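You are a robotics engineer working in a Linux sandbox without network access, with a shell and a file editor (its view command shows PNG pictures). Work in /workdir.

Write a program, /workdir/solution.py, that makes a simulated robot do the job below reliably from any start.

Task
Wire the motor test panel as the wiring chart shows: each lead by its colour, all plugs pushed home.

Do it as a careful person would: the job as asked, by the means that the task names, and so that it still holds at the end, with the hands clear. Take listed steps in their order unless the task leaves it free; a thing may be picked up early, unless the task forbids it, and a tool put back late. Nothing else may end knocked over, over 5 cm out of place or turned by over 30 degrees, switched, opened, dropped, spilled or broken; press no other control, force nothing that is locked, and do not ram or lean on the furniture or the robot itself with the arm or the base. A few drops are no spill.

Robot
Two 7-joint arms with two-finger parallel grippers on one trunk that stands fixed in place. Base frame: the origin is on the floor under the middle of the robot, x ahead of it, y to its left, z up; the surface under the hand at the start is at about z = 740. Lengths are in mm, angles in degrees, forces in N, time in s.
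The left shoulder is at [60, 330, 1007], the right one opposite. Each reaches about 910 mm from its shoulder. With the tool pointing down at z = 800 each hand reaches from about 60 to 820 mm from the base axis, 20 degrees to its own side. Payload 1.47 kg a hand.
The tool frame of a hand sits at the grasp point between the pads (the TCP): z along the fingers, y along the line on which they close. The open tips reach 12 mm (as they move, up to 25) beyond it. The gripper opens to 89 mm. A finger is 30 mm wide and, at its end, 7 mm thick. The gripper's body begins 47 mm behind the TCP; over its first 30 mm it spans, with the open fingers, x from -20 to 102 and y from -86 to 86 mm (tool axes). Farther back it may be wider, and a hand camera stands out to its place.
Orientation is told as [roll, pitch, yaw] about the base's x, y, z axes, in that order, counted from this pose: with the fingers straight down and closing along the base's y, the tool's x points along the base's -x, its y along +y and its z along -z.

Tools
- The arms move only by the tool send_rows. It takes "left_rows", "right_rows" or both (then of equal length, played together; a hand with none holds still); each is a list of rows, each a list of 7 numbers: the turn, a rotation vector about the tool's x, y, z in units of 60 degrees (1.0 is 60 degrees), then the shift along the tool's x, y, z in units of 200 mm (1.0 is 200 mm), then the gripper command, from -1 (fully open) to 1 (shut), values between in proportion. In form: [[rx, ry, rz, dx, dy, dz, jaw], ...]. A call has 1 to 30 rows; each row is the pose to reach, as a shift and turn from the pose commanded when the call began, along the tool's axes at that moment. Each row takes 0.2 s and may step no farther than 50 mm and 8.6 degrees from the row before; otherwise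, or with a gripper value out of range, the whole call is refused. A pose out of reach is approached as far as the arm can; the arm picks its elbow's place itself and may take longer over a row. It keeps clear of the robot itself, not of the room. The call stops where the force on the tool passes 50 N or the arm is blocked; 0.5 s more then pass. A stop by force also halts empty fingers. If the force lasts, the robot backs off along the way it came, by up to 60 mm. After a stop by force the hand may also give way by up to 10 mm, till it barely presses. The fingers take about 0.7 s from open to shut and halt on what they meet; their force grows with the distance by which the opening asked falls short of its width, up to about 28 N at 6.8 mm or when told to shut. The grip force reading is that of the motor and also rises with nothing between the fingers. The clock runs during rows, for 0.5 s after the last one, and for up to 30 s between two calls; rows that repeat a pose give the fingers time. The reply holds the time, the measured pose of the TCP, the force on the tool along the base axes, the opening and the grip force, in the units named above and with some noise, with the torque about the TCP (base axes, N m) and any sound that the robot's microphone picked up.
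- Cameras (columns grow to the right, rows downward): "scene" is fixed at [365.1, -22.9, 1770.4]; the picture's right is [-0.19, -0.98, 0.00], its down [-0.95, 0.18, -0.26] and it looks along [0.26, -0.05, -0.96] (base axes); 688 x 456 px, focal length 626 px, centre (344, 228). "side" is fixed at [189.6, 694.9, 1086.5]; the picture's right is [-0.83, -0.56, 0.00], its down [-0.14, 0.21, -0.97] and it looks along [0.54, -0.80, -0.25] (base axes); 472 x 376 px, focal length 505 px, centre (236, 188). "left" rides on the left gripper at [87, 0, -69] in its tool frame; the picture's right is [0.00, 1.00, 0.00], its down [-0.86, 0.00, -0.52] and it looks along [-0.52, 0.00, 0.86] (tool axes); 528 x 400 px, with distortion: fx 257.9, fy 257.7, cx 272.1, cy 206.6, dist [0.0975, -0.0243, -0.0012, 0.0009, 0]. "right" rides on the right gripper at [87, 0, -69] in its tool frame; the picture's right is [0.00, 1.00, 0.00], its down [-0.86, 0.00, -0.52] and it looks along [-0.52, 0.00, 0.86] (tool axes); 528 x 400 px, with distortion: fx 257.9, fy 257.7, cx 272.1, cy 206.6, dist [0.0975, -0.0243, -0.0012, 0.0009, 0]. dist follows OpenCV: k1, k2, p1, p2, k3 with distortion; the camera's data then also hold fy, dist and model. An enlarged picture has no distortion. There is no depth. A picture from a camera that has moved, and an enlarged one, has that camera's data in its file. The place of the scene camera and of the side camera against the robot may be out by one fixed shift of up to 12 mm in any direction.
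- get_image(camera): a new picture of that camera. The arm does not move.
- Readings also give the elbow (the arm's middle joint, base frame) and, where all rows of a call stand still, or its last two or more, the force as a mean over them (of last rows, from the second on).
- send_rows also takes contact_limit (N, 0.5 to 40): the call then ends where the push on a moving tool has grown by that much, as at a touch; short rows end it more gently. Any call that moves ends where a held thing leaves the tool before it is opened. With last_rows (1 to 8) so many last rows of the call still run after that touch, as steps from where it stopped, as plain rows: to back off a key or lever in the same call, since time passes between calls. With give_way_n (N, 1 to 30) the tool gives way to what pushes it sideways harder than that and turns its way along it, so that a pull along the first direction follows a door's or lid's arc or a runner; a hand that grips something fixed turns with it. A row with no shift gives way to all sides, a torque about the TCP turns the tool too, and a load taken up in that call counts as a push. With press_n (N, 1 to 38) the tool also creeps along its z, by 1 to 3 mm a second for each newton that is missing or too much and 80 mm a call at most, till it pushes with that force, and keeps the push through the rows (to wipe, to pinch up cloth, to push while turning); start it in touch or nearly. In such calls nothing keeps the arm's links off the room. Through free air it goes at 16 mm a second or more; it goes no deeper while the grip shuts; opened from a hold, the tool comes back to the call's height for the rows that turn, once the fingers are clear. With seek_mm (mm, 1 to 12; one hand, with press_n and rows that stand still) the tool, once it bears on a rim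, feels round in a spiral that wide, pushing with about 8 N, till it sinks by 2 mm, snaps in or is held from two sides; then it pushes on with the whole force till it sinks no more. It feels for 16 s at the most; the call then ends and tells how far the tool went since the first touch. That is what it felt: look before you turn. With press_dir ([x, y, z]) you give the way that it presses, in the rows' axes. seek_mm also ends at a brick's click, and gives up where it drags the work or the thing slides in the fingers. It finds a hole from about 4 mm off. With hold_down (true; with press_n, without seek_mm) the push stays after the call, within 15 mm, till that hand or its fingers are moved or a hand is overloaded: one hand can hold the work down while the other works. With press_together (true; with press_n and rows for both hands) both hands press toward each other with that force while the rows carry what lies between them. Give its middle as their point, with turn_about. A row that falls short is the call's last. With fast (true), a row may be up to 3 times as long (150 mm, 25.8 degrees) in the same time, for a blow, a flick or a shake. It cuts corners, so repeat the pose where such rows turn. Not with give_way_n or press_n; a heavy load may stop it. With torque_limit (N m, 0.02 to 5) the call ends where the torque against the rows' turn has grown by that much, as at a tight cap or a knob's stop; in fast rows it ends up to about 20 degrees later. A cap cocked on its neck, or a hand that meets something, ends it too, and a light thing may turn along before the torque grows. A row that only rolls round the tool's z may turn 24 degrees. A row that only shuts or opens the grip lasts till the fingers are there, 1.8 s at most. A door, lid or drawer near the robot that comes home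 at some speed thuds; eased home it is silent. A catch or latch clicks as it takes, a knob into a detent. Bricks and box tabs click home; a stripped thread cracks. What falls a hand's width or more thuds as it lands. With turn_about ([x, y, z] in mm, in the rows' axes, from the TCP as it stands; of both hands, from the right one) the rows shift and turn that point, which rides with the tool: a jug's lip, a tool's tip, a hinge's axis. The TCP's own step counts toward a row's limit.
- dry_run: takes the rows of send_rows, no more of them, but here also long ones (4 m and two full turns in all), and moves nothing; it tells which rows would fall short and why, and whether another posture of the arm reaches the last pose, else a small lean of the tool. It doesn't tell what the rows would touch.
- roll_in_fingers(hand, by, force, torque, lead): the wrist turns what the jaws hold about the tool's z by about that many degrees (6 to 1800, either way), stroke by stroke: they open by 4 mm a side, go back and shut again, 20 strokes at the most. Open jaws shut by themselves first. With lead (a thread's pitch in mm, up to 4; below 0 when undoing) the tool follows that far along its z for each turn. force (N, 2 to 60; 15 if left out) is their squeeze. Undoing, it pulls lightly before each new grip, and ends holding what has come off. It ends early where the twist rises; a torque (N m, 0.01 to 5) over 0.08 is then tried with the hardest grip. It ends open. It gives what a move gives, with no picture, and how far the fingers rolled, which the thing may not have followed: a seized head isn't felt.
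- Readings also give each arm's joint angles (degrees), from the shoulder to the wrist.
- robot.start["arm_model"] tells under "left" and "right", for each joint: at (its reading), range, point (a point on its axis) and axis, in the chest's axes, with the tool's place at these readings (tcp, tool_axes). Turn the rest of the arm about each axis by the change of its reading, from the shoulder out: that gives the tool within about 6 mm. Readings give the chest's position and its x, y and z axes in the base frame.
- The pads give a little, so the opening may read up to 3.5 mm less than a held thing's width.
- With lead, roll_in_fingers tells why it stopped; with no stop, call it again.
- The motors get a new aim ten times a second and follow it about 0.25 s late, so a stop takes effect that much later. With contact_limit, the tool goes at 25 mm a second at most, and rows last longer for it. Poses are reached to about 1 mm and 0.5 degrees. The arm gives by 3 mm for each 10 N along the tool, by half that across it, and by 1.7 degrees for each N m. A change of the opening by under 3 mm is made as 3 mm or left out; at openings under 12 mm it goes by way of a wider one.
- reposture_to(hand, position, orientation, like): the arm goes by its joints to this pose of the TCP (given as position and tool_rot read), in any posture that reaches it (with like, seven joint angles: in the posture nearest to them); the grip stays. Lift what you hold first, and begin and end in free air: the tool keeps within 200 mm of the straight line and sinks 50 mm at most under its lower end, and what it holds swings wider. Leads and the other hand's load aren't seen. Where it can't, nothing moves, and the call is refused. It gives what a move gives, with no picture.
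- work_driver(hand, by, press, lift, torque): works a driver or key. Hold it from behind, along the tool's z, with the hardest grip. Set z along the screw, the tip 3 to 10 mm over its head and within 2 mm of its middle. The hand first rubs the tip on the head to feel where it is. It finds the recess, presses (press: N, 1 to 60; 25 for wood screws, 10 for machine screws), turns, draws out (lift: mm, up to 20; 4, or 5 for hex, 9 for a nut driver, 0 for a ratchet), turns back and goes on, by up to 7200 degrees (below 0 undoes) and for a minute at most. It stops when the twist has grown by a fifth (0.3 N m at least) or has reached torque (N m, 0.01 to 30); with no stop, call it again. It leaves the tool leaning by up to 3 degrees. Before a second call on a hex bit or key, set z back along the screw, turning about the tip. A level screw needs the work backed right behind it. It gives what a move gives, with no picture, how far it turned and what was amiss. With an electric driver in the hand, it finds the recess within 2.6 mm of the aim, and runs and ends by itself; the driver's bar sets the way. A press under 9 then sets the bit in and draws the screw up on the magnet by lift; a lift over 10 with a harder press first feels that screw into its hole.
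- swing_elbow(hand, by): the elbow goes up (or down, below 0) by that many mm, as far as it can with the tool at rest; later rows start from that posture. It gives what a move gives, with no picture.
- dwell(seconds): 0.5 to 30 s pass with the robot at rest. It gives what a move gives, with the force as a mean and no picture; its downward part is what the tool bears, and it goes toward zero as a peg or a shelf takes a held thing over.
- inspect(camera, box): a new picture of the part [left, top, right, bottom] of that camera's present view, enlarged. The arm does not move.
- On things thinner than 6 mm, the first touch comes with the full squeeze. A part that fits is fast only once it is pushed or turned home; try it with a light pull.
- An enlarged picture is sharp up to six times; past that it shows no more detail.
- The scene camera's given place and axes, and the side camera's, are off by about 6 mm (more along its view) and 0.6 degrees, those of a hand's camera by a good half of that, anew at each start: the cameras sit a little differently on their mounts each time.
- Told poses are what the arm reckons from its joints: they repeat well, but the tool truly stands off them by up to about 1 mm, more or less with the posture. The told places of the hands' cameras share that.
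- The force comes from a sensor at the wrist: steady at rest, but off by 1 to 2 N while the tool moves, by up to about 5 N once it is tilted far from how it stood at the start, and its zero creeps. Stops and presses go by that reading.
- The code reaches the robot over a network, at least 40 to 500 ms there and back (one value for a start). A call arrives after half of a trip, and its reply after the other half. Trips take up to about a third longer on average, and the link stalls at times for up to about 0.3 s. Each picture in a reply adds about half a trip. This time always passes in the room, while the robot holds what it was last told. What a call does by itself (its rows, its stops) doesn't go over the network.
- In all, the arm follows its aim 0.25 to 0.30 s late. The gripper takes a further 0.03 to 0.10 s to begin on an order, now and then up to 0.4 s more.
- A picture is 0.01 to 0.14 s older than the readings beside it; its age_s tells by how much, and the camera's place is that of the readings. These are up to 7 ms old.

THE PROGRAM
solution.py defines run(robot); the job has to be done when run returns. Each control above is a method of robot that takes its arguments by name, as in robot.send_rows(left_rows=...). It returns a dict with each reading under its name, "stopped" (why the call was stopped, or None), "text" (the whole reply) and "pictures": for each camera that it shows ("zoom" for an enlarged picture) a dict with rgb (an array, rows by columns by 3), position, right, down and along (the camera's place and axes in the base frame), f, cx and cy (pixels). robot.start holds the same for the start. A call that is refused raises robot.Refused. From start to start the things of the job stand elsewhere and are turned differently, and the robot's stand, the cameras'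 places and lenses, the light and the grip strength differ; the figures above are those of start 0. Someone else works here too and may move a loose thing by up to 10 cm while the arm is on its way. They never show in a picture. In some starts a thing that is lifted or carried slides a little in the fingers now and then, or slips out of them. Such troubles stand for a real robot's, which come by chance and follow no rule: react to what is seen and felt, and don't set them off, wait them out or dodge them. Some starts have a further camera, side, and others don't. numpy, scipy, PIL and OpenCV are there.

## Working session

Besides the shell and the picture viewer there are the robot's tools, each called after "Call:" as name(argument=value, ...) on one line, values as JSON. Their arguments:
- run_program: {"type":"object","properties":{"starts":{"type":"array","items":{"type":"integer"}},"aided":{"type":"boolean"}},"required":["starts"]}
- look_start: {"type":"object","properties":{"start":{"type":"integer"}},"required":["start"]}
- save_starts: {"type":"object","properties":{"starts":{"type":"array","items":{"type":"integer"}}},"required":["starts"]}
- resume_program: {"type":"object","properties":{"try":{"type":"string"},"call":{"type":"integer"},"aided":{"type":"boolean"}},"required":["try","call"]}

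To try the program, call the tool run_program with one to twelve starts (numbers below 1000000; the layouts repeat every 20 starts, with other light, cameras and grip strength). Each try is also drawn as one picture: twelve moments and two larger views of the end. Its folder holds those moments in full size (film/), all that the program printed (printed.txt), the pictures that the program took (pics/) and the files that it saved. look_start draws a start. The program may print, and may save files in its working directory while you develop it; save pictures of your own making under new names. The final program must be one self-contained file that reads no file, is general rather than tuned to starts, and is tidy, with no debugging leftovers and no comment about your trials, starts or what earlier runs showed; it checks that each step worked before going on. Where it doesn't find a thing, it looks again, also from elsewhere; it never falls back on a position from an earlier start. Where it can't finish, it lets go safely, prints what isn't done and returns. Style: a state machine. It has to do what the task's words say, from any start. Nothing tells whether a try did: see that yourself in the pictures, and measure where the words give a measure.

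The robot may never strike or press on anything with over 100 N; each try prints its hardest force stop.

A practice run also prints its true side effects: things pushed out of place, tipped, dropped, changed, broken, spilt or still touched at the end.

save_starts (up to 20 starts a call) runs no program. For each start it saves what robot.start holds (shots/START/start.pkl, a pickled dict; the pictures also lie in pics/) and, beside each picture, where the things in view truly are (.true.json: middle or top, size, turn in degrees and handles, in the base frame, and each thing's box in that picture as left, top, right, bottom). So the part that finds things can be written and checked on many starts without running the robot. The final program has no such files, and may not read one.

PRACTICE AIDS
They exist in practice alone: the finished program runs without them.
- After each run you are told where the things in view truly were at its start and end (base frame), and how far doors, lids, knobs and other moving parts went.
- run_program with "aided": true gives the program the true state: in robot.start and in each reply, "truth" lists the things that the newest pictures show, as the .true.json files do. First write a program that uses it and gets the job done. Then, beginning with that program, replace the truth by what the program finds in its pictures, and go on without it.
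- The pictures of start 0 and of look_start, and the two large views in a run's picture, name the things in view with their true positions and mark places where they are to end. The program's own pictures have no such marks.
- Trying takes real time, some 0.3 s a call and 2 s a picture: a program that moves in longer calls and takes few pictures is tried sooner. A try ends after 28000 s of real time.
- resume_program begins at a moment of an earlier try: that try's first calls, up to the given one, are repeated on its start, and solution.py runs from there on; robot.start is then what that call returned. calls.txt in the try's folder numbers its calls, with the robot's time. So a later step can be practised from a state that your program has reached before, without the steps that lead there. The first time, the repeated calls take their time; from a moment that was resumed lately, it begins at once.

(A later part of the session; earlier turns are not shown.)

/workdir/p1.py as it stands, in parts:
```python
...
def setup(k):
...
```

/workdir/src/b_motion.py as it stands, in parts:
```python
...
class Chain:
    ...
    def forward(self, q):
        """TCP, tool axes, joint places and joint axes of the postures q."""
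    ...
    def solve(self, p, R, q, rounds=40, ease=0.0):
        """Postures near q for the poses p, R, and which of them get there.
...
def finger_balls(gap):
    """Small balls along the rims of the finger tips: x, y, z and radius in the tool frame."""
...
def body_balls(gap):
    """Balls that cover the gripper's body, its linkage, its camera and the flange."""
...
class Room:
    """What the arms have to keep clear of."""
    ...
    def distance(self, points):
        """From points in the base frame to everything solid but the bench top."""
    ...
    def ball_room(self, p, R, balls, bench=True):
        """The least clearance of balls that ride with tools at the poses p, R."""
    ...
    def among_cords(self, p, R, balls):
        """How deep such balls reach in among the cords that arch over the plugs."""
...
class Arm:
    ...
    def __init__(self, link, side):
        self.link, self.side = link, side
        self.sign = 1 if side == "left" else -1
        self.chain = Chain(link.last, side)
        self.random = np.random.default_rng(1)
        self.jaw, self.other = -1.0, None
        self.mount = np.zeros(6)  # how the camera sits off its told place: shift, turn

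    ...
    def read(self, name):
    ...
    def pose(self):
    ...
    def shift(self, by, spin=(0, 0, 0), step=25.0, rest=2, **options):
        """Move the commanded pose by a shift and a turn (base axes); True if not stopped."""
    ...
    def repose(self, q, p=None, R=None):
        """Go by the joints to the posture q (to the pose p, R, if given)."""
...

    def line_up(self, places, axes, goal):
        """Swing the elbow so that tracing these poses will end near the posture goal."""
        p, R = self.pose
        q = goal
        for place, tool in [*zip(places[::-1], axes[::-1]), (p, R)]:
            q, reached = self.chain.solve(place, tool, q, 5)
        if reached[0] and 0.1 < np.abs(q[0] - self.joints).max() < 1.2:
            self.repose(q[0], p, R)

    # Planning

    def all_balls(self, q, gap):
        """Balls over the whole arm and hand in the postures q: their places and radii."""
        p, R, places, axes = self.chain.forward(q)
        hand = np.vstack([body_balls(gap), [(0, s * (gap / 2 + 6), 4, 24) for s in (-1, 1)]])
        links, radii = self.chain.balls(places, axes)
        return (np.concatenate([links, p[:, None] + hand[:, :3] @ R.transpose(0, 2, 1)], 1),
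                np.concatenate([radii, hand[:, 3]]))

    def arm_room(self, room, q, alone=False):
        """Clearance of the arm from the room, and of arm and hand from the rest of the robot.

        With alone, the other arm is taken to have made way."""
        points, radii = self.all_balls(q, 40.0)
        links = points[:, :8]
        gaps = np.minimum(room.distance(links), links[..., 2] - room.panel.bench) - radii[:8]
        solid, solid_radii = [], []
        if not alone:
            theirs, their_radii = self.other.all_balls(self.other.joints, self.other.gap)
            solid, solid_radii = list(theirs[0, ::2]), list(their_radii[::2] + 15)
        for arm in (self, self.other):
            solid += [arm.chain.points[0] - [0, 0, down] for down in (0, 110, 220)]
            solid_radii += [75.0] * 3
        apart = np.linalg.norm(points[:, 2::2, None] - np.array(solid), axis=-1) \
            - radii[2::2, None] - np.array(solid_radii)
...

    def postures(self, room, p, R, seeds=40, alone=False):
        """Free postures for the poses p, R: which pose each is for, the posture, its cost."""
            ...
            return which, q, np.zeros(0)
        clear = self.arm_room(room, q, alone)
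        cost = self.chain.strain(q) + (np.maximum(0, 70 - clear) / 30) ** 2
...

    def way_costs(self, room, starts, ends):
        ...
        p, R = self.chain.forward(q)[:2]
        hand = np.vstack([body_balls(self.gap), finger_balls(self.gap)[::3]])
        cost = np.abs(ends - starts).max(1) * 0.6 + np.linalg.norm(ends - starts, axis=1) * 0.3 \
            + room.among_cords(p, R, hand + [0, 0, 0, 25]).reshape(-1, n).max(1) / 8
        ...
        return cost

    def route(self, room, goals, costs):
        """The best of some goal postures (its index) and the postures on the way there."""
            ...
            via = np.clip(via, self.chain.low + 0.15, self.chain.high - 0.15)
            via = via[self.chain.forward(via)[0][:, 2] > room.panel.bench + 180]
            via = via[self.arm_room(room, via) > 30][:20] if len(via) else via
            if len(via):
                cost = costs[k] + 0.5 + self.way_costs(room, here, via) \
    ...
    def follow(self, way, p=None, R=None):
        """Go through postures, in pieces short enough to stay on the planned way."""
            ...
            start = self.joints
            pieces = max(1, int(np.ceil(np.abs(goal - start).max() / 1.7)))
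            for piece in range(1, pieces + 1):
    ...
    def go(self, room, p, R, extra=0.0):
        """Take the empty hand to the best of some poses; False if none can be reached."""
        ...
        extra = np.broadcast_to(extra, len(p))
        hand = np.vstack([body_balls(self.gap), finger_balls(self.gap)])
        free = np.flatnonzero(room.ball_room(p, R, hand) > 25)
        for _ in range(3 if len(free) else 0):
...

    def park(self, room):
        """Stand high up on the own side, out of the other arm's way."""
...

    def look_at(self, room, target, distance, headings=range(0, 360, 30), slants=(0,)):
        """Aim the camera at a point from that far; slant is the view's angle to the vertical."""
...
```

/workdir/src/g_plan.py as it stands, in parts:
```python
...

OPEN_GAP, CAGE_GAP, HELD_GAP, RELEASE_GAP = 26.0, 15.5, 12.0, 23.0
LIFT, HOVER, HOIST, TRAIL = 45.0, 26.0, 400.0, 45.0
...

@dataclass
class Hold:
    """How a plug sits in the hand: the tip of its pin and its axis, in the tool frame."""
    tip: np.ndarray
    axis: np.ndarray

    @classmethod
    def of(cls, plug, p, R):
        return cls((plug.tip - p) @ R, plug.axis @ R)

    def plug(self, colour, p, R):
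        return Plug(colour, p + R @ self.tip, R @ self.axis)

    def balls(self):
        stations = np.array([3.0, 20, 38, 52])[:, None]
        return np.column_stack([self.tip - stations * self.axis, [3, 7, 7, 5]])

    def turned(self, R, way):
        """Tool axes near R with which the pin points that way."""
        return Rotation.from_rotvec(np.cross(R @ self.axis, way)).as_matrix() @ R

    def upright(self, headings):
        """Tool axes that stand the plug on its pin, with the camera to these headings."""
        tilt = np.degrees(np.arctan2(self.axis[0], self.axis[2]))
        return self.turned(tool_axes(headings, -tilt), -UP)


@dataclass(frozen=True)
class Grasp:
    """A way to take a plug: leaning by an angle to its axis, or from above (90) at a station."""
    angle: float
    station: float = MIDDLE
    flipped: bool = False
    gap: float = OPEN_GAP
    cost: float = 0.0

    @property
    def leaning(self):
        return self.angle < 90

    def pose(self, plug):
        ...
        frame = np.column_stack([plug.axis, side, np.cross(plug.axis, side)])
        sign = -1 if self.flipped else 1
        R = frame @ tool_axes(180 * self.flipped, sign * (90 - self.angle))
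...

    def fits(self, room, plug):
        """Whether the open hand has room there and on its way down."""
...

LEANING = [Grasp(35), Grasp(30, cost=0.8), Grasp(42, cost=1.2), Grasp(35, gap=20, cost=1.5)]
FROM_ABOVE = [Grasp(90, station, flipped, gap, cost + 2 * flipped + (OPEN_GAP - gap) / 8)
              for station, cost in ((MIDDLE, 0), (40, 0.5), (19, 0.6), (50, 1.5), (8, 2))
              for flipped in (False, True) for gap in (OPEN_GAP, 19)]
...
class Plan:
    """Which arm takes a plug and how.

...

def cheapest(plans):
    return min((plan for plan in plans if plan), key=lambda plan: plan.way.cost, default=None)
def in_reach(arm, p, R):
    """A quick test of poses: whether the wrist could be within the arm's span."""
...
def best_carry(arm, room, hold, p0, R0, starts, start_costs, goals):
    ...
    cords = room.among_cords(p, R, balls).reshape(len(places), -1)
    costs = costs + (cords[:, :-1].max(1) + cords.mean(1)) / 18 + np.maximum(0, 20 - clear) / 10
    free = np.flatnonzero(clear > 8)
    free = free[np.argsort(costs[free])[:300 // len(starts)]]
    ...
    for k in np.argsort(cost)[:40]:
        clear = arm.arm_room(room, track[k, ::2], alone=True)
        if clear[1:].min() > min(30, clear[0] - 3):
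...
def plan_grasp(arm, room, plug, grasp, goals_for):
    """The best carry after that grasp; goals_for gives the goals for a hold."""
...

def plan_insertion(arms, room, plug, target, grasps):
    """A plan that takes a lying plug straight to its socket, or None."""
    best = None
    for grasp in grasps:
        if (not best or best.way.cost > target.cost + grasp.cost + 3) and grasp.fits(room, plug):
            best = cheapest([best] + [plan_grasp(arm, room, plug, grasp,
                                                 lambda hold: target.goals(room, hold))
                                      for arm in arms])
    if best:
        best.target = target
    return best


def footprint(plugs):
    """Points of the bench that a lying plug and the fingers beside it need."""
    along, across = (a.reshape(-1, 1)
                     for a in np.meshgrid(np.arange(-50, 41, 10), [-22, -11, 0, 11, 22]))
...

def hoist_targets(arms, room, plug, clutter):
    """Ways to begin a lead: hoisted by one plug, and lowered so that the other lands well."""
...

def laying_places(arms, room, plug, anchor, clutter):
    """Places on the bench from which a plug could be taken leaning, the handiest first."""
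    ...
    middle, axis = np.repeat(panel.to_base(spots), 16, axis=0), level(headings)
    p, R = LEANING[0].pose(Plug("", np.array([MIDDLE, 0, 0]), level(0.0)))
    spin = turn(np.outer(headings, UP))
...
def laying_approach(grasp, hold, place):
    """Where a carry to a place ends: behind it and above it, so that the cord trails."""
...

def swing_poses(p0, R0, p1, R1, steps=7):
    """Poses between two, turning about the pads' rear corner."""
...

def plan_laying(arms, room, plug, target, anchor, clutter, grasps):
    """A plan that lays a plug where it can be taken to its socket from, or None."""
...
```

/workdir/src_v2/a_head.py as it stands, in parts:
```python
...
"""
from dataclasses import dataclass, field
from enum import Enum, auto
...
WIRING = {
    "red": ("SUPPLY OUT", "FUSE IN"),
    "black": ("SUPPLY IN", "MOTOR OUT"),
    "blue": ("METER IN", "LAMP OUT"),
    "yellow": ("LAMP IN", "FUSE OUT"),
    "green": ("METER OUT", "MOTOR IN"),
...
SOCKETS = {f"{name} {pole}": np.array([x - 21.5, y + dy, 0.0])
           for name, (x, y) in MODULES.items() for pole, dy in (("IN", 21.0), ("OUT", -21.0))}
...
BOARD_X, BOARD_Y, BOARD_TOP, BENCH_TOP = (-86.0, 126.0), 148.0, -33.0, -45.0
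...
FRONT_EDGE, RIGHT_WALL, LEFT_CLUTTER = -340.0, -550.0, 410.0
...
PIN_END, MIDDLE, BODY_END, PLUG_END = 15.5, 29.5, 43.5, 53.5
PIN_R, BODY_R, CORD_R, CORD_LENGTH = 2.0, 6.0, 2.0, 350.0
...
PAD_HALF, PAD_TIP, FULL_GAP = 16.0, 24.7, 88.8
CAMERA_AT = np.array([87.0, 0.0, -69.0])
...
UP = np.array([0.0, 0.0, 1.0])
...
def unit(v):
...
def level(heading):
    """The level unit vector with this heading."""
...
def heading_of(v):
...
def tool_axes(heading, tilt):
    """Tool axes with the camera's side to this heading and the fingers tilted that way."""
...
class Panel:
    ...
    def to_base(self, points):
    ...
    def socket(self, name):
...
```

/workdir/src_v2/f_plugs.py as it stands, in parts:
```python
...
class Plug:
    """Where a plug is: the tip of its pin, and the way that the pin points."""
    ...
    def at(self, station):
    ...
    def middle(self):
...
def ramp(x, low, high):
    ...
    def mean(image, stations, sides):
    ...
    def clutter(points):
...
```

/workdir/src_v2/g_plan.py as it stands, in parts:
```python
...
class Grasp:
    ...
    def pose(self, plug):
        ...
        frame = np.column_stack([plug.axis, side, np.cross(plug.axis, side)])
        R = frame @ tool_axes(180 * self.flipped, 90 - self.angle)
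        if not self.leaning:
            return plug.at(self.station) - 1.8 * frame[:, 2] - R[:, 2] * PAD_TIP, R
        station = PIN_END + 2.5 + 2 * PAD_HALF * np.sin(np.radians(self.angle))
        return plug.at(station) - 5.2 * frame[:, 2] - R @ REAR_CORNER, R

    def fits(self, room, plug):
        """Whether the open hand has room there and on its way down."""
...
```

View /workdir/v/m.png

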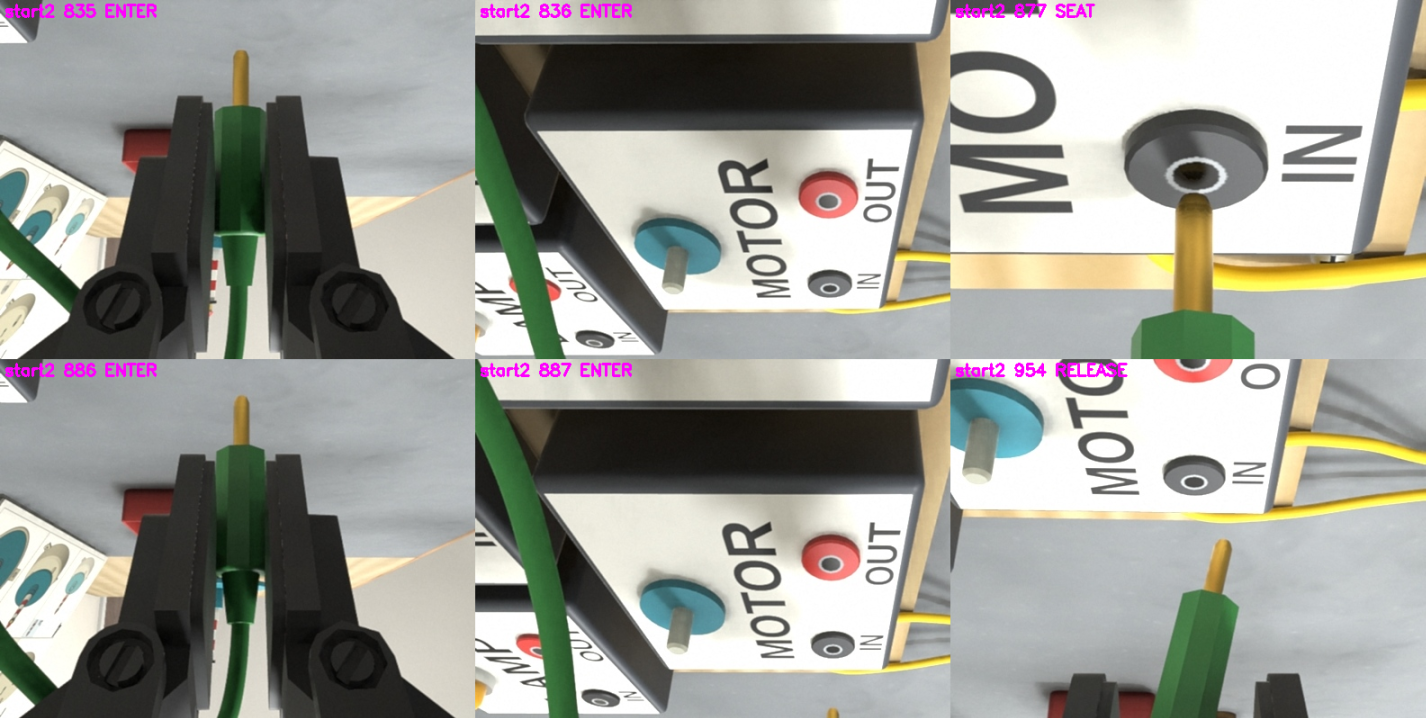

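```bash
cd /workdir && python3 - <<'E'
def sub(s,a,b):
    assert s.count(a)==1,(s.count(a),a); return s.replace(a,b)
def between(s,a,b,new):
    i=s.index(a); j=s.index(b,i); return s[:i]+new+s[j:]
s=open('src/b_motion.py').read()
s=sub(s,"        self.jaw, self.other = -1.0, None\n","        self.jaw, self.other, self.home = -1.0, None, None\n")
s=between(s,"    def line_up(","    # Planning",'''    def line_up(self, room, places, axes, goal):
        """Swing the elbow so that tracing these poses will end near the posture goal."""
        p, R = self.pose
        for place, tool in [*zip(places[::-1], axes[::-1]), (p, R)]:
            goal, reached = self.chain.solve(place, tool, goal, 5)
        apart = np.abs(goal - self.joints).max()
        for left in range(int(np.ceil(apart / 0.3)), 0, -1) if reached[0] and apart > 0.1 else ():
            q, reached = self.chain.solve(p, R, self.joints + (goal - self.joints) / left, 5)
            clear = self.arm_room(room, np.vstack([self.joints, q]))
            if not reached[0] or np.abs(q - self.joints).max() > 0.5 \\
                    or clear[1] < min(22, clear[0]) or not self.repose(q[0], p, R):
                break

''')
s=between(s,"    def arm_room(","        for arm in (self, self.other):",'''    def arm_room(self, room, q, parked=False):
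        """Clearance of the arm from the room, and of arm and hand from the rest of the robot.

        With parked, the other arm is taken to have made way."""
        points, radii = self.all_balls(q, 40.0)
        links = points[:, :8]
        gaps = np.minimum(room.distance(links), links[..., 2] - room.panel.bench) - radii[:8]
        known = parked and self.other.home is not None
        theirs, their_radii = self.other.all_balls(self.other.home if known else self.other.joints,
                                                   self.other.gap)
        solid, solid_radii = list(theirs[0, ::2]), list(their_radii[::2] + 15)
''')
s=s.replace("alone=False","parked=False").replace("q, alone)","q, parked)")
s=sub(s,'''            via = via[self.chain.forward(via)[0][:, 2] > room.panel.bench + 180]
            via = via[self.arm_room(room, via) > 30][:20] if len(via) else via
''','''            p, R = self.chain.forward(via)[:2]
            via = via[(p[:, 2] > room.panel.bench + 180) & (self.arm_room(room, via) > 30)
                      & (room.ball_room(p, R, self.hand()) > 60)][:20]
''')
s=sub(s,"        hand = np.vstack([body_balls(self.gap), finger_balls(self.gap)[::3]])\n","        hand = self.hand()\n")
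s=sub(s,"""        hand = np.vstack([body_balls(self.gap), finger_balls(self.gap)])
        free = np.flatnonzero(room.ball_room(p, R, hand) > 25)""","        free = np.flatnonzero(room.ball_room(p, R, self.hand()) > 25)")
s=sub(s,'''    def all_balls(''','''    def hand(self):
        """Balls over the hand as it is open now, in the tool frame."""
        return np.vstack([body_balls(self.gap), finger_balls(self.gap)[::3]])

    def all_balls(''')
s=sub(s,"np.abs(goal - start).max() / 1.7","np.abs(goal - start)[:6].max() / 1.0")
s=sub(s,"pieces = max(1, int(np.ceil(np.abs(goal - start)[:6].max() / 1.0)))","pieces = max(1, int(np.ceil((np.abs(goal - start) / [1, 1, 1, 1, 1.3, 1.3, 2]).max())))")
s=between(s,"    def park(","    def look_at(",'''    def reach(self, room, q, p=None, R=None):
        """Take the empty hand to a posture (to the pose p, R, if given); False if it can't."""
        for _ in range(2):
            way = self.route(room, q[None], np.zeros(1))[1]
            if way and self.follow(way, p, R):
                return True
        return False

    def park(self, room):
        """Stand high up on the own side, out of the other arm's way."""
        if self.home is None:
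            spot = self.chain.points[0] + [240, 0, 90]
            spot[1] = max(spot[1] + self.sign * 30, self.chain.wall + 170)
            headings = -self.sign * np.array([45.0, 90, 135])
            if self.go(room, np.tile(spot, (3, 1)), tool_axes(headings, 0)):
                self.home = self.joints
            return
        for _ in range(3):
            if np.linalg.norm(self.pose[0] - self.chain.forward(self.home)[0]) < 15 \\
                    or self.reach(room, self.home):
                return
            self.shift(UP * 60, contact_limit=6)

''')
open('src/b_motion.py','w').write(s)

s=open('src/g_plan.py').read()
s=s.replace("alone=True","parked=True")
s=between(s,"OPEN_GAP, CAGE_GAP","@dataclass\nclass Hold",'''OPEN_GAP, HELD_GAP, RELEASE_GAP = 26.0, 12.0, 23.0
LIFT, HOVER, HOIST, TRAIL = 45.0, 26.0, 400.0, 45.0
REAR_CORNER, FRONT_CORNER = np.array([[-PAD_HALF, 0, PAD_TIP], [PAD_HALF, 0, PAD_TIP]])
STARTED = 11.5  # how deep the pin is pushed before the hand moves up to the plug's neck


''')
s=between(s,"        sign = -1 if self.flipped","    def fits(self",'''        R = frame @ tool_axes(180 * self.flipped, 90 - self.angle)
        if not self.leaning:
            return plug.at(self.station) - 1.8 * frame[:, 2] - R[:, 2] * PAD_TIP, R
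        station = max(36.5, STARTED + 1.5 + 2 * PAD_HALF * np.sin(np.radians(self.angle)))
        return plug.at(station) - 5.2 * frame[:, 2] - R @ REAR_CORNER, R

''')
s=between(s,"LEANING = [","FROM_ABOVE",'''LEANING = [Grasp(angle, gap=gap, cost=cost + (OPEN_GAP - gap) / 4)
           for gap in (OPEN_GAP, 20) for angle, cost in ((35, 0), (45, 0.3), (55, 0.8))]
''')
s=between(s,"@dataclass\nclass Goals","@dataclass\nclass Way",'''@dataclass
class Goals:
    """Tool poses at which a carry may end, and their costs.

    The cord may be hoisted over a point on the way; it ends up running toward its tether."""
    places: np.ndarray
    axes: np.ndarray
    costs: np.ndarray
    over: np.ndarray = None
    tether: np.ndarray = None

    @classmethod
    def single(cls, p, R):
        return cls(p[None], R[None], np.zeros(1))

    def within_reach(self, arm):
        near = in_reach(arm, self.places, self.axes)
        return replace(self, places=self.places[near], axes=self.axes[near], costs=self.costs[near])

    def wrapping(self, places, axes):
        """The costs of carries for bringing the hand between the plug and its tether."""
        if self.tether is None:
            return 0.0
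        late = slice(places.shape[1] * (1 if self.over is None else 3) // 4, None)
        toward = (self.tether - places[:, late]) * [1, 1, 0]
        facing = ramp((unit(toward) * axes[:, late, :, 0]).sum(-1), -0.1, 0.7)
        taut = 1 + 5 * ramp(np.linalg.norm(toward, axis=-1), 90, 220)
        return (facing * (taut if self.over is None else 2.5)).max(1)


@dataclass
class Target:
    """A socket to fill, and where the lead's other plug is seated or is to land."""
    socket: str
    anchor: np.ndarray = None
    landing: Plug = None
    cost: float = 0.0

    def goals(self, room, hold):
        """Hand poses over the socket from which a held plug can be pushed home."""
        R, hole = hold.upright(np.arange(0.0, 360.0, 15.0)), room.panel.socket(self.socket)
        started = hole - UP * (STARTED + 1.5) - R @ hold.tip
        seated = hole + UP * (BODY_END - PIN_END) - R @ FRONT_CORNER
        body, fingers = body_balls(RELEASE_GAP), finger_balls(RELEASE_GAP)
        clear = np.min([room.ball_room(p, R, body)
                        for p in (started, seated, seated - 60 * R[..., 2])], axis=0)
        snug = room.ball_room(started + 3 * UP, R, fingers)
        costs = np.maximum(0, 25 - clear) / 12 + np.maximum(0, 4 - snug) / 3 \\
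            + room.among_cords(started, R, body) / 15 + self.cost
        good = (clear > 6) & (snug > 1)
        hover = max(HOVER, 80 - (hold.tip - CAMERA_AT) @ hold.axis)  # to see the hole from above
        over = self.landing and self.landing.middle + UP * HOIST
        return Goals((hole + UP * hover - R @ hold.tip)[good], R[good], costs[good], over,
                     over if self.landing else self.anchor)


''')
s=between(s,'''    """Which arm takes a plug and how.''',"def cheapest",'''    """Which arm takes a plug and how; with a place, the plug is laid there first."""
    arm: Arm
    plug: Plug
    grasp: Grasp
    way: Way
    target: Target = None
    place: Plug = None


''')
s=sub(s,'''    costs = costs + (cords[:, :-1].max(1) + cords.mean(1)) / 18 + np.maximum(0, 20 - clear) / 10
''','''    costs = costs + (cords[:, :-1].max(1) + cords.mean(1)) / 18 + np.maximum(0, 20 - clear) / 10 \\
        + goals.wrapping(places, axes)
''')
s=between(s,"def plan_insertion","def footprint",'''def plan_insertion(arms, room, plug, target, grasps):
    """A plan that takes a lying plug straight to its socket, or None."""
    best, tried = None, set()
    for grasp in grasps:
        if grasp.angle not in tried and grasp.fits(room, plug) \\
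                and (not best or best.way.cost > target.cost + grasp.cost + 2):
            tried.add(grasp.angle)
            best = cheapest([best] + [plan_grasp(arm, room, plug, grasp,
                                                 lambda hold: target.goals(room, hold))
                                      for arm in arms])
    if best:
        best.target = target
    return best


''')
s=between(s,"def hoist_targets","def laying_places",'''def landings(room, plug, socket, clutter):
    """Where a lead hoisted by one plug may land its other, on the way to a socket; best first."""
    panel, targets = room.panel, []
    share = np.linspace(0, 1, 15)[:, None]
    for out in level(np.arange(90.0, 271.0, 10.0)):
        spot = SOCKETS[socket] + out * CORD_LENGTH
        if spot[0] < FRONT_EDGE + 45 or not RIGHT_WALL + 110 < spot[1] < LEFT_CLUTTER - 20:
            continue
        spot = panel.to_base([*spot[:2], BENCH_TOP + BODY_R])
        landing = Plug(plug.colour, spot + MIDDLE * panel.axes @ out, panel.axes @ out)
        flight = room.distance(plug.middle + share * (spot - plug.middle))
        cord = SOCKETS[socket] + out * np.linspace(20, 290, 28)[:, None]
        crossed = sum(np.linalg.norm(cord - SOCKETS[name], axis=1).min() < 22
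                      for name in room.filled)
        cost = np.linalg.norm(spot - plug.middle) / 250 + 8 * (flight[2:] < 20).mean() \\
            + 8 * clutter(footprint([landed(landing)])).mean() + crossed \\
            + 3 * (room.distance(panel.to_base(cord) - 6 * UP) < 0).mean()
        targets.append(Target(socket, landing=landing, cost=cost))
    return sorted(targets, key=lambda target: target.cost)


def landed(landing):
    """The cord keeps some bend, so a plug comes to lie short of where it touched down."""
    return replace(landing, tip=landing.tip - 40 * landing.axis)


def hoist_targets(arms, room, plug, clutter):
    """Ways to begin a lead: hoisted by one plug, and lowered so that the other lands well."""
    chosen = []
    for first, second in (WIRING[plug.colour], WIRING[plug.colour][::-1]):
        later, targets = Room(room.panel, [*room.filled, first]), []
        for target in landings(room, plug, first, clutter)[:7]:
            if len(targets) >= 2 and target.cost + 0.7 > targets[1].cost:
                break
            onward = plan_insertion(arms, later, landed(target.landing),
                                    Target(second, room.panel.socket(first)), LEANING[:2])
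            target.cost += min(0.6 * onward.way.cost, 5) if onward else 5
            targets = sorted([*targets, target], key=lambda target: target.cost)
        chosen += targets[:3]
    return sorted(chosen, key=lambda target: target.cost)


''')
s=sub(s,"p, R = LEANING[0].pose(Plug","p, R = LEANING[1].pose(Plug")
s=sub(s,'''    good[good] = (room.ball_room(p[good], R[good], body_balls(OPEN_GAP), bench=False) > 22) \\
        & (room.distance(middle[good]) > 40)
''','''    for back in (0, 30):  # the cord may draw a released plug back
        good[good] = (room.distance((middle - back * axis)[good]) > 40) \\
            & (room.ball_room((p - back * axis)[good], R[good], body_balls(OPEN_GAP), False) > 15)
''')
s=between(s,"def swing_poses","def plan_laying","")
s=s[:s.index("def plan_laying")]+'''def plan_laying(arms, room, plug, target, clutter, grasps):
    """A plan that lays a plug where it can be taken to its socket from, or None."""
    grasps = sorted((grasp for grasp in grasps if grasp.fits(room, plug)), key=lambda g: g.cost)
    grasps = [next(g for g in grasps if g.flipped == way) for way in {g.flipped for g in grasps}]
    best, tried, good = None, [], 0
    for place, cost in laying_places(arms, room, plug, target.anchor, clutter) if grasps else []:
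        if good >= 3 or len(tried) > 20 or (best and best.way.cost < cost + target.cost + 2.5):
            break
        if any(place.axis @ other.axis > 0.99 and np.linalg.norm(place.tip - other.tip) < 70
               for other in tried):
            continue
        tried.append(place)
        plan = cheapest(plan_grasp(
            arm, room, plug, grasp,
            lambda hold, grasp=grasp: Goals.single(*laying_approach(grasp, hold, place)))
            for arm in arms for grasp in grasps)
        onward = plan and plan_insertion(arms, room, place, target, LEANING[:3])
        if onward:
            plan.place, plan.target = place, target
            plan.way.cost = cost + onward.way.cost + 0.6 * plan.way.cost
            best, good = cheapest([best, plan]), good + 1
    return best


def plan_plug(arms, room, plugs, targets, clutter, grasps_for):
    """The best plan for any of some plugs: straight to a socket, or else to a better place."""
    best = None
    for target in targets:
        for plug in plugs:
            if not best or best.way.cost > target.cost + 1.5:
                leaning = [grasp for grasp in grasps_for(plug) if grasp.leaning]
                best = cheapest([best, plan_insertion(arms, room, plug, target, leaning)])
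    for target in targets:
        for plug in plugs:
            if not best or best.way.cost > target.cost + 6.5:
                upright = [grasp for grasp in grasps_for(plug) if not grasp.leaning]
                plan = plan_laying(arms, room, plug, target, clutter, upright)
                if plan:
                    plan.way.cost += 3
                best = cheapest([best, plan])
    return best


'''
open('src/g_plan.py','w').write(s)
s=open('src/a_head.py').read()
s=sub(s,"dataclass, field","dataclass, field, replace"); open('src/a_head.py','w').write(s)
E
cat > p2.py <<'E'
exec(open('p1.py').read().split("if __name__")[0])
def homes(arms,panel):
    room=Room(panel)
    for a in arms: a.chain.wall=panel.to_base([0,RIGHT_WALL,0])[1]
    for a in arms:
        spot=a.chain.points[0]+[240,0,90]; spot[1]=max(spot[1]+a.sign*30,a.chain.wall+170)
        w,q,c=a.postures(room,np.tile(spot,(3,1)),tool_axes(-a.sign*np.array([45.,90,135]),0)); k,way=a.route(room,q,c); a.home=q[k]
        a.link.last[a.side+'_joint angles']=np.degrees(q[k])
    return [np.degrees(a.home).round() for a in arms]
def desc(pl):
    if not pl: return 'NONE'
    s=f'{pl.arm.side[0]} a{pl.grasp.angle} c{pl.way.cost:.1f}({pl.target.cost:.1f}) {pl.target.socket}'
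    if pl.place: return s+f' LAY {pl.place.middle[:2].round()} h{heading_of(pl.place.axis):.0f}'
    return s+f' lean {heading_of(pl.way.axes[-1][:,0]):.0f}'+(f' land {heading_of(pl.target.landing.axis):.0f}' if pl.target.landing else '')
if __name__=='__main__':
  for k in map(int,sys.argv[1:]):
    arms,panel,T=setup(k); print('start',k,panel.pose,homes(arms,panel)); filled=[]
    cl=lambda g:np.zeros(g.shape[:-1])
    for c,socks in WIRING.items():
        room=Room(panel,filled); plugs=[]
        for t in [t for t in T if t['name'].startswith(c)][:2]:
            a=level(t['yaw']-90); plugs.append(Plug(c,np.array(t['centre'])+a*26.5,a))
        if not plugs: continue
        t0=time.time(); tg=hoist_targets(arms,room,plugs[0],cl); t1=time.time()
        s=f'  {c:6} {plugs[0].middle[:2].round()} h{heading_of(plugs[0].axis):4.0f} ({t1-t0:.0f}s) '
        pl=plan_plug(arms,room,plugs,tg+[Target(n,cost=12) for n in socks],cl,lambda p:LEANING+FROM_ABOVE)
        s+=desc(pl)+f' ({time.time()-t1:.0f}s)'
        if pl and pl.target.landing:
            f=pl.target.socket; o=[n for n in socks if n!=f][0]
            s+=' | '+desc(plan_plug(arms,Room(panel,filled+[f]),[landed(pl.target.landing)],[Target(o,panel.socket(f))],cl,lambda p:LEANING+FROM_ABOVE))
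        print(s,flush=True); filled+=socks
E
(OMP_NUM_THREADS=1 timeout 560 python3 p2.py 0 1 2 3 4 5 6 7 8 9 > a.out 2>&1 &  OMP_NUM_THREADS=1 timeout 560 python3 p2.py 10 11 12 13 14 15 16 17 18 19 > b.out 2>&1; wait); cat a.out b.out
```

```text
start 0 [640. -30. 785.   0.] [array([  10.,  -47.,  -10.,  133.,   -7.,   94., -132.]), array([-105.,  -80.,   32.,  127.,   40.,  125.,  152.])]
  red    [ 501. -177.] h-180 (1s) r a35 c4.2(1.3) SUPPLY OUT lean 135 land -120 (4s) | r a35 c0.4(0.0) FUSE IN lean -120
  black  [633. 300.] h-150 (1s) l a90 c7.2(1.1) MOTOR OUT LAY [565. 180.] h-135 (5s) | l a35 c0.5(0.0) SUPPLY IN lean 90
  blue   [ 687. -235.] h 163 (2s) r a90 c8.7(2.4) LAMP OUT LAY [ 625. -240.] h112 (3s) | r a45 c0.6(0.0) METER IN lean -120
  yellow [477. 111.] h 156 (2s) r a55 c3.1(1.1) FUSE OUT lean -135 land 130 (2s) | l a35 c0.7(0.0) LAMP IN lean 120
  green  [ 604. -389.] h 174 (2s) r a90 c8.6(1.5) MOTOR IN LAY [ 565. -300.] h135 (3s) | r a35 c0.3(0.0) METER OUT lean -120
start 1 [540. -80. 785.   0.] [array([   2.,  -46.,   -5.,  133.,   -4.,   93., -137.]), array([  29.,  -50.,  -20.,  132.,  -15.,   96., -121.])]
  red    [ 371. -246.] h 156 (2s) r a35 c2.7(1.5) FUSE IN lean 15 land -120 (1s) | r a35 c0.7(0.0) SUPPLY OUT lean -90
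  black  [432. 171.] h 161 (2s) l a35 c4.3(1.1) MOTOR OUT lean 45 land 120 (5s) | r a35 c0.4(0.0) SUPPLY IN lean 90
  blue   [ 555. -256.] h-168 (3s) r a55 c5.1(2.3) METER IN lean -75 land -160 (1s) | r a35 c1.4(0.0) LAMP OUT lean 120
  yellow [401.  58.] h 152 (2s) r a45 c3.2(1.5) LAMP IN lean 120 land -170 (1s) | l a35 c1.1(0.0) FUSE OUT lean -135
  green  [ 431. -344.] h-155 (4s) r a35 c3.4(1.9) METER OUT lean -90 land 170 (0s) | r a35 c1.2(0.0) MOTOR IN lean 135
start 2 [540.  70. 785.   0.] [array([  22.,  -49.,  -17.,  132.,  -13.,   95., -125.]), array([ -11.,  -47.,    9.,  133.,    7.,   94., -139.])]
  red    [ 448. -200.] h-167 (3s) r a35 c4.2(1.7) FUSE IN lean -15 land -120 (5s) | l a35 c1.3(0.0) SUPPLY OUT lean -105
  black  [478. 420.] h 145 (2s) l a35 c3.6(0.9) SUPPLY IN lean 60 land 120 (3s) | l a35 c0.6(0.0) MOTOR OUT lean 120
  blue   [376. -84.] h-157 (4s) l a45 c4.4(1.9) LAMP OUT lean 150 land -120 (7s) | l a45 c0.5(0.0) METER IN lean -120
  yellow [525. 283.] h 177 (3s) l a55 c3.6(1.8) FUSE OUT lean -135 land 130 (1s) | l a35 c1.2(0.0) LAMP IN lean 150
  green  [ 582. -318.] h-145 (5s) r a55 c7.9(2.2) METER OUT lean -135 land -120 (1s) | l a45 c2.4(0.0) MOTOR IN lean 165
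start 3 [540.  20. 785.   0.] [array([  39.,  -53.,  -24.,  132.,  -20.,   99., -115.]), array([   1.,  -46.,   -5.,  133.,   -3.,   93., -137.])]
  red    [ 402. -234.] h 162 (2s) r a35 c2.9(0.8) SUPPLY OUT lean 120 land -120 (2s) | l a35 c0.4(0.0) FUSE IN lean -90
  black  [384. 327.] h-152 (2s) l a55 c4.3(1.0) MOTOR OUT lean 180 land 110 (2s) | l a35 c0.6(0.0) SUPPLY IN lean 90
  blue   [383. -34.] h-175 (4s) l a55 c5.7(2.6) LAMP OUT lean 135 land -170 (2s) | l a35 c1.3(0.0) METER IN lean -135
  yellow [581. 225.] h 154 (3s) l a55 c6.3(2.5) LAMP IN lean 105 land 160 (1s) | l a35 c1.9(0.0) FUSE OUT lean -105
  green  [ 538. -307.] h 157 (4s) r a45 c6.3(2.3) METER OUT lean -75 land -170 (4s) | r a35 c1.4(0.0) MOTOR IN lean 120
start 4 [590. -80. 785.   0.] [array([   2.,  -46.,   -5.,  133.,   -4.,   93., -137.]), array([  28.,  -50.,  -20.,  132.,  -15.,   96., -121.])]
  red    [ 463. -217.] h 171 (2s) r a35 c2.4(1.4) SUPPLY OUT lean 120 land -120 (0s) | r a35 c0.6(0.0) FUSE IN lean -120
  black  [532. 248.] h 164 (2s) l a55 c4.8(1.1) MOTOR OUT lean 135 land 90 (2s) | l a35 c0.5(0.0) SUPPLY IN lean 90
  blue   [ 648. -251.] h-179 (2s) r a90 c9.0(2.6) METER IN LAY [ 575. -350.] h-135 (1s) | r a35 c2.0(0.0) LAMP OUT lean 120
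  yellow [656. 136.] h-176 (4s) l a90 c8.5(1.7) FUSE OUT LAY [515. 130.] h-158 (1s) | r a35 c0.2(0.0) LAMP IN lean 135
  green  [ 502. -364.] h-165 (3s) r a35 c4.0(1.8) METER OUT lean -75 land -170 (4s) | r a35 c1.6(0.0) MOTOR IN lean 120
start 5 [540.  20. 785.   0.] [array([  10.,  -47.,  -10.,  133.,   -7.,   94., -132.]), array([  -0.,  -46.,   -4.,  133.,   -3.,   93., -138.])]
  red    [ 572. -225.] h-176 (2s) r a90 c6.8(1.2) SUPPLY OUT LAY [ 525. -250.] h158 (1s) | l a35 c0.5(0.0) FUSE IN lean -90
  black  [372. 204.] h-150 (2s) l a35 c3.5(1.8) MOTOR OUT lean 45 land 130 (4s) | l a35 c1.6(0.0) SUPPLY IN lean 90
  blue   [414. -89.] h 155 (6s) r a35 c3.1(2.1) LAMP OUT lean 135 land -120 (2s) | l a45 c0.6(0.0) METER IN lean -135
  yellow [455. 250.] h-163 (3s) l a55 c3.2(1.4) FUSE OUT lean -135 land 130 (1s) | r a35 c0.7(0.0) LAMP IN lean 150
  green  [ 576. -322.] h 177 (5s) r a55 c6.2(2.4) METER OUT lean -75 land -170 (1s) | r a35 c1.4(0.0) MOTOR IN lean 120
start 6 [540.  20. 785.   0.] [array([  26.,  -49.,  -18.,  132.,  -14.,   96., -123.]), array([   0.,  -46.,   -4.,  133.,   -3.,   93., -138.])]
  red    [ 354. -237.] h-171 (3s) r a35 c3.0(1.2) FUSE IN lean -15 land -110 (2s) | r a35 c1.0(0.0) SUPPLY OUT lean -90
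  black  [552. 373.] h-176 (2s) l a55 c6.1(1.1) MOTOR OUT lean 120 land 90 (1s) | l a35 c0.6(0.0) SUPPLY IN lean 90
  blue   [390. -57.] h 154 (4s) r a35 c3.8(1.9) METER IN lean -60 land -160 (1s) | r a35 c1.9(0.0) LAMP OUT lean 135
  yellow [383. 174.] h-156 (4s) l a35 c2.6(1.1) FUSE OUT lean -135 land 130 (0s) | r a35 c0.7(0.0) LAMP IN lean 150
  green  [ 460. -262.] h-152 (5s) r a45 c3.6(1.9) METER OUT lean -75 land -170 (3s) | r a35 c1.5(0.0) MOTOR IN lean 120
start 7 [640.  70. 785.   0.] [array([ 65., -65., -32., 130., -31., 109., -96.]), array([ -11.,  -47.,    9.,  133.,    7.,   94., -139.])]
  red    [ 514. -215.] h 156 (1s) r a90 c6.4(1.1) SUPPLY OUT LAY [ 535. -170.] h112 (5s) | r a35 c1.1(0.0) FUSE IN lean -120
  black  [500. 397.] h-153 (1s) l a55 c3.9(0.9) MOTOR OUT lean 180 land 110 (2s) | l a35 c0.5(0.0) SUPPLY IN lean 90
  blue   [474.  -0.] h-161 (5s) l a55 c7.5(3.0) METER IN lean -135 land -170 (2s) | r a35 c2.5(0.0) LAMP OUT lean 180
  yellow [593. 287.] h-157 (2s) l a55 c4.5(1.4) FUSE OUT lean -120 land 130 (1s) | l a35 c0.5(0.0) LAMP IN lean 120
  green  [ 600. -280.] h 176 (3s) r a55 c8.5(2.5) METER OUT lean -90 land 170 (4s) | r a35 c1.4(0.0) MOTOR IN lean 150
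start 8 [540.  20. 785.   0.] [array([  40.,  -54.,  -25.,  131.,  -20.,   99., -114.]), array([   1.,  -46.,   -5.,  133.,   -4.,   93., -137.])]
  red    [ 367. -132.] h-165 (3s) r a35 c3.4(1.6) FUSE IN lean -15 land -110 (3s) | r a35 c0.7(0.0) SUPPLY OUT lean -90
  black  [450. 226.] h-158 (2s) l a35 c3.9(1.8) MOTOR OUT lean 45 land 130 (3s) | r a35 c1.9(0.0) SUPPLY IN lean 120
  blue   [ 493. -146.] h-177 (4s) r a45 c5.6(2.9) LAMP OUT lean 135 land -110 (2s) | l a45 c0.8(0.0) METER IN lean -135
  yellow [398. 135.] h 161 (4s) r a55 c2.7(1.3) FUSE OUT lean -120 land 130 (0s) | r a35 c0.7(0.0) LAMP IN lean 150
  green  [ 446. -239.] h-163 (6s) r a35 c3.4(1.8) METER OUT lean -75 land -170 (3s) | r a35 c1.5(0.0) MOTOR IN lean 120
start 9 [590.  20. 785.   0.] [array([  42.,  -54.,  -26.,  131.,  -21.,  100., -112.]), array([   0.,  -46.,   -4.,  133.,   -3.,   93., -138.])]
  red    [ 445. -142.] h 165 (3s) r a35 c1.9(1.3) SUPPLY OUT lean 135 land -130 (0s) | l a35 c0.4(0.0) FUSE IN lean -135
  black  [502. 240.] h 161 (1s) l a45 c5.0(1.1) SUPPLY IN lean 75 land 120 (4s) | l a35 c1.0(0.0) MOTOR OUT lean 120
  blue   [ 627. -177.] h 159 (4s) r a90 c7.8(2.3) LAMP OUT LAY [ 575. -190.] h135 (1s) | l a45 c0.6(0.0) METER IN lean -135
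  yellow [407. 214.] h 177 (2s) l a35 c2.6(1.1) FUSE OUT lean -135 land 130 (0s) | l a35 c1.6(0.0) LAMP IN lean 150
  green  [ 584. -329.] h-180 (4s) r a55 c6.5(2.3) METER OUT lean -75 land -170 (2s) | r a35 c1.4(0.0) MOTOR IN lean 135
start 10 [540.  20. 785.   0.] [array([  50.,  -58.,  -29.,  131.,  -25.,  102., -107.]), array([   0.,  -46.,   -4.,  133.,   -3.,   93., -138.])]
  red    [ 387. -249.] h-172 (2s) r a35 c2.9(1.2) FUSE IN lean -15 land -110 (2s) | r a35 c0.7(0.0) SUPPLY OUT lean -90
  black  [452. 257.] h-168 (2s) l a35 c4.6(1.6) MOTOR OUT lean -0 land 110 (5s) | r a35 c1.7(0.0) SUPPLY IN lean 120
  blue   [359. -46.] h-165 (3s) l a55 c5.5(2.4) LAMP OUT lean 135 land -170 (3s) | l a35 c1.4(0.0) METER IN lean -135
  yellow [571. 222.] h-158 (3s) l a55 c5.6(1.9) FUSE OUT lean -120 land 130 (1s) | r a35 c0.7(0.0) LAMP IN lean 150
  green  [ 577. -340.] h 175 (4s) r a55 c6.6(2.5) METER OUT lean -75 land -170 (1s) | r a35 c1.5(0.0) MOTOR IN lean 120
start 11 [590.  70. 785.   0.] [array([  35.,  -52.,  -23.,  132.,  -18.,   98., -117.]), array([ -11.,  -47.,    9.,  133.,    6.,   94., -139.])]
  red    [ 435. -182.] h-151 (2s) r a35 c4.4(1.7) FUSE IN lean -30 land -130 (6s) | r a35 c1.1(0.0) SUPPLY OUT lean -90
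  black  [507. 351.] h-177 (1s) l a55 c3.7(1.2) MOTOR OUT lean 180 land 100 (4s) | l a35 c0.5(0.0) SUPPLY IN lean 90
  blue   [656. -99.] h-148 (4s) r a90 c10.0(2.4) LAMP OUT LAY [ 575. -200.] h-90 (22s) | l a45 c0.6(0.0) METER IN lean -135
  yellow [411. 233.] h 170 (2s) l a45 c2.3(1.0) FUSE OUT lean -135 land 130 (0s) | l a35 c0.7(0.0) LAMP IN lean 120
  green  [ 527. -332.] h 169 (4s) r a55 c7.8(2.2) METER OUT lean -120 land -150 (2s) | l a45 c2.1(0.0) MOTOR IN lean 135
start 12 [540. -30. 785.   0.] [array([   1.,  -46.,   -5.,  133.,   -3.,   93., -137.]), array([  12.,  -47.,  -11.,  133.,   -8.,   94., -131.])]
  red    [ 359. -300.] h-146 (2s) r a35 c2.6(1.3) FUSE IN lean -15 land -120 (2s) | r a35 c0.8(0.0) SUPPLY OUT lean -90
  black  [447. 151.] h 152 (2s) l a45 c4.7(1.1) SUPPLY IN lean 75 land 120 (5s) | r a35 c0.3(0.0) MOTOR OUT lean 120
  blue   [ 400. -136.] h 154 (3s) r a35 c3.6(1.8) METER IN lean -60 land -160 (1s) | r a35 c1.6(0.0) LAMP OUT lean 120
  yellow [606. 177.] h 149 (4s) l a90 c8.5(1.7) FUSE OUT LAY [465. 210.] h158 (4s) | r a35 c0.3(0.0) LAMP IN lean 135
  green  [ 572. -417.] h-155 (4s) r a55 c4.4(2.5) METER OUT lean -75 land -170 (1s) | r a35 c1.5(0.0) MOTOR IN lean 135
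start 13 [540.  20. 785.   0.] [array([  17.,  -48.,  -14.,  132.,  -10.,   94., -128.]), array([   0.,  -46.,   -4.,  133.,   -3.,   93., -138.])]
  red    [ 390. -256.] h-145 (2s) r a35 c2.8(1.2) FUSE IN lean -15 land -110 (2s) | l a35 c1.4(0.0) SUPPLY OUT lean 90
  black  [603. 274.] h-180 (2s) l a90 c7.4(1.5) MOTOR OUT LAY [465. 230.] h180 (10s) | l a35 c0.8(0.0) SUPPLY IN lean 90
  blue   [ 553. -174.] h 172 (4s) r a55 c5.8(2.4) METER IN lean -75 land -150 (1s) | r a35 c2.3(0.0) LAMP OUT lean 135
  yellow [501. 258.] h 179 (4s) l a45 c4.1(1.6) FUSE OUT lean -135 land 130 (3s) | r a35 c0.7(0.0) LAMP IN lean 150
  green  [ 576. -385.] h 172 (5s) r a55 c7.4(2.6) METER OUT lean -75 land -170 (1s) | r a35 c1.4(0.0) MOTOR IN lean 120
start 14 [590. -30. 785.   0.] [array([  16.,  -48.,  -14.,  132.,  -10.,   94., -129.]), array([ 16., -47., -13., 132., -10.,  94., -84.])]
  red    [ 433. -243.] h 175 (1s) r a35 c2.8(1.3) SUPPLY OUT lean 135 land -130 (1s) | r a35 c0.6(0.0) FUSE IN lean -120
  black  [534. 271.] h-163 (2s) l a90 c7.3(1.2) MOTOR OUT LAY [545. 180.] h-135 (9s) | l a35 c0.5(0.0) SUPPLY IN lean 90
  blue   [ 530. -245.] h 163 (3s) r a45 c3.5(2.0) LAMP OUT lean 135 land -120 (0s) | r a45 c0.8(0.0) METER IN lean -120
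  yellow [440. 187.] h-175 (3s) l a45 c2.6(1.2) FUSE OUT lean -135 land 130 (0s) | r a35 c0.7(0.0) LAMP IN lean 150
  green  [ 496. -369.] h-159 (3s) r a35 c3.8(2.0) METER OUT lean -75 land -170 (2s) | r a35 c1.4(0.0) MOTOR IN lean 120
start 15 [540.  20. 785.   0.] [array([  25.,  -49.,  -18.,  132.,  -14.,   95., -123.]), array([   0.,  -46.,   -4.,  133.,   -3.,   93., -138.])]
  red    [ 384. -257.] h-168 (2s) r a35 c2.8(1.1) FUSE IN lean -15 land -110 (2s) | r a35 c0.7(0.0) SUPPLY OUT lean -90
  black  [491. 275.] h 148 (2s) l a35 c4.3(1.4) MOTOR OUT lean 45 land 110 (4s) | r a35 c1.7(0.0) SUPPLY IN lean 120
  blue   [ 503. -177.] h 178 (5s) r a45 c4.6(2.0) LAMP OUT lean 135 land -120 (2s) | l a45 c0.6(0.0) METER IN lean -135
  yellow [398. 237.] h 148 (3s) l a45 c2.7(1.2) FUSE OUT lean -135 land 130 (1s) | r a35 c0.7(0.0) LAMP IN lean 150
  green  [ 531. -363.] h 167 (5s) r a55 c5.5(2.4) METER OUT lean -75 land -170 (3s) | r a35 c1.4(0.0) MOTOR IN lean 120
start 16 [540.  70. 785.   0.] [array([  23.,  -49.,  -17.,  132.,  -13.,   95., -125.]), array([ -11.,  -47.,    9.,  133.,    7.,   94., -139.])]
  red    [ 407. -198.] h 146 (2s) r a35 c6.2(1.7) FUSE IN lean -30 land -130 (5s) | l a35 c1.6(0.0) SUPPLY OUT lean -105
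  black  [558. 390.] h-164 (1s) l a55 c8.2(1.2) MOTOR OUT lean 105 land 90 (14s) | l a35 c0.6(0.0) SUPPLY IN lean 90
  blue   [415. -14.] h 152 (5s) r a35 c4.0(1.9) METER IN lean -60 land -150 (4s) | l a45 c1.6(0.0) LAMP OUT lean 135
  yellow [527. 275.] h-146 (4s) l a55 c4.4(1.8) FUSE OUT lean -105 land 130 (3s) | l a35 c1.2(0.0) LAMP IN lean 150
  green  [ 575. -298.] h-155 (5s) r a55 c7.8(2.2) METER OUT lean -135 land -120 (1s) | l a45 c2.4(0.0) MOTOR IN lean 165
start 17 [640.  70. 785.   0.] [array([  21.,  -48.,  -16.,  132.,  -12.,   95., -126.]), array([ -11.,  -47.,    9.,  133.,    6.,   94., -139.])]
  red    [ 506. -156.] h-180 (2s) r a45 c4.5(1.3) SUPPLY OUT lean 150 land -120 (3s) | r a35 c1.3(0.0) FUSE IN lean -120
  black  [537. 264.] h 178 (1s) l a55 c4.8(1.4) MOTOR OUT lean 180 land 120 (2s) | l a35 c0.7(0.0) SUPPLY IN lean 90
  blue   [498. -68.] h-171 (4s) r a45 c7.1(2.0) LAMP OUT lean 165 land -120 (2s) | l a45 c0.6(0.0) METER IN lean -135
  yellow [670. 274.] h-155 (2s) l a90 c8.4(2.1) FUSE OUT LAY [565. 280.] h-135 (1s) | l a35 c0.6(0.0) LAMP IN lean 120
  green  [ 616. -307.] h-164 (3s) r a90 c10.6(2.8) MOTOR IN LAY [ 535. -200.] h158 (18s) | r a35 c1.0(0.0) METER OUT lean -105
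start 18 [590.  70. 785.   0.] [array([  47.,  -57.,  -28.,  131.,  -23.,  101., -109.]), array([ -11.,  -47.,    9.,  133.,    6.,   94., -139.])]
  red    [ 455. -135.] h 160 (2s) r a35 c2.0(1.1) SUPPLY OUT lean 135 land -120 (0s) | l a35 c0.3(0.0) FUSE IN lean -120
  black  [544. 403.] h 151 (1s) l a55 c3.7(1.0) MOTOR OUT lean 150 land 90 (4s) | l a35 c0.5(0.0) SUPPLY IN lean 90
  blue   [453.  -3.] h-174 (5s) l a55 c6.1(2.3) LAMP OUT lean 135 land -120 (3s) | l a45 c0.6(0.0) METER IN lean -135
  yellow [632. 296.] h-167 (2s) l a90 c8.0(2.0) FUSE OUT LAY [575. 280.] h-135 (1s) | l a35 c0.6(0.0) LAMP IN lean 120
  green  [ 521. -212.] h 147 (5s) r a90 c8.4(1.4) MOTOR IN LAY [ 455. -140.] h158 (10s) | l a35 c0.5(0.0) METER OUT lean -135
start 19 [590.  70. 785.   0.] [array([  22.,  -49.,  -17.,  132.,  -13.,   95., -125.]), array([ -11.,  -47.,    9.,  133.,    7.,   94., -139.])]
  red    [ 463. -223.] h 177 (1s) r a35 c4.3(0.6) SUPPLY OUT lean 135 land -120 (3s) | l a35 c0.3(0.0) FUSE IN lean -120
  black  [627. 420.] h-174 (1s) l a90 c8.6(1.2) MOTOR OUT LAY [515. 340.] h180 (11s) | l a35 c0.5(0.0) SUPPLY IN lean 90
  blue   [ 671. -114.] h 167 (3s) r a90 c10.1(2.5) LAMP OUT LAY [ 575. -140.] h135 (20s) | l a45 c0.6(0.0) METER IN lean -135
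  yellow [469. 256.] h-150 (2s) l a45 c3.7(1.7) LAMP IN lean 75 land 170 (2s) | l a35 c1.4(0.0) FUSE OUT lean -120
  green  [ 577. -291.] h 145 (4s) r a90 c8.6(2.4) METER OUT LAY [ 605. -170.] h90 (15s) | l a45 c2.1(0.0) MOTOR IN lean 135
```

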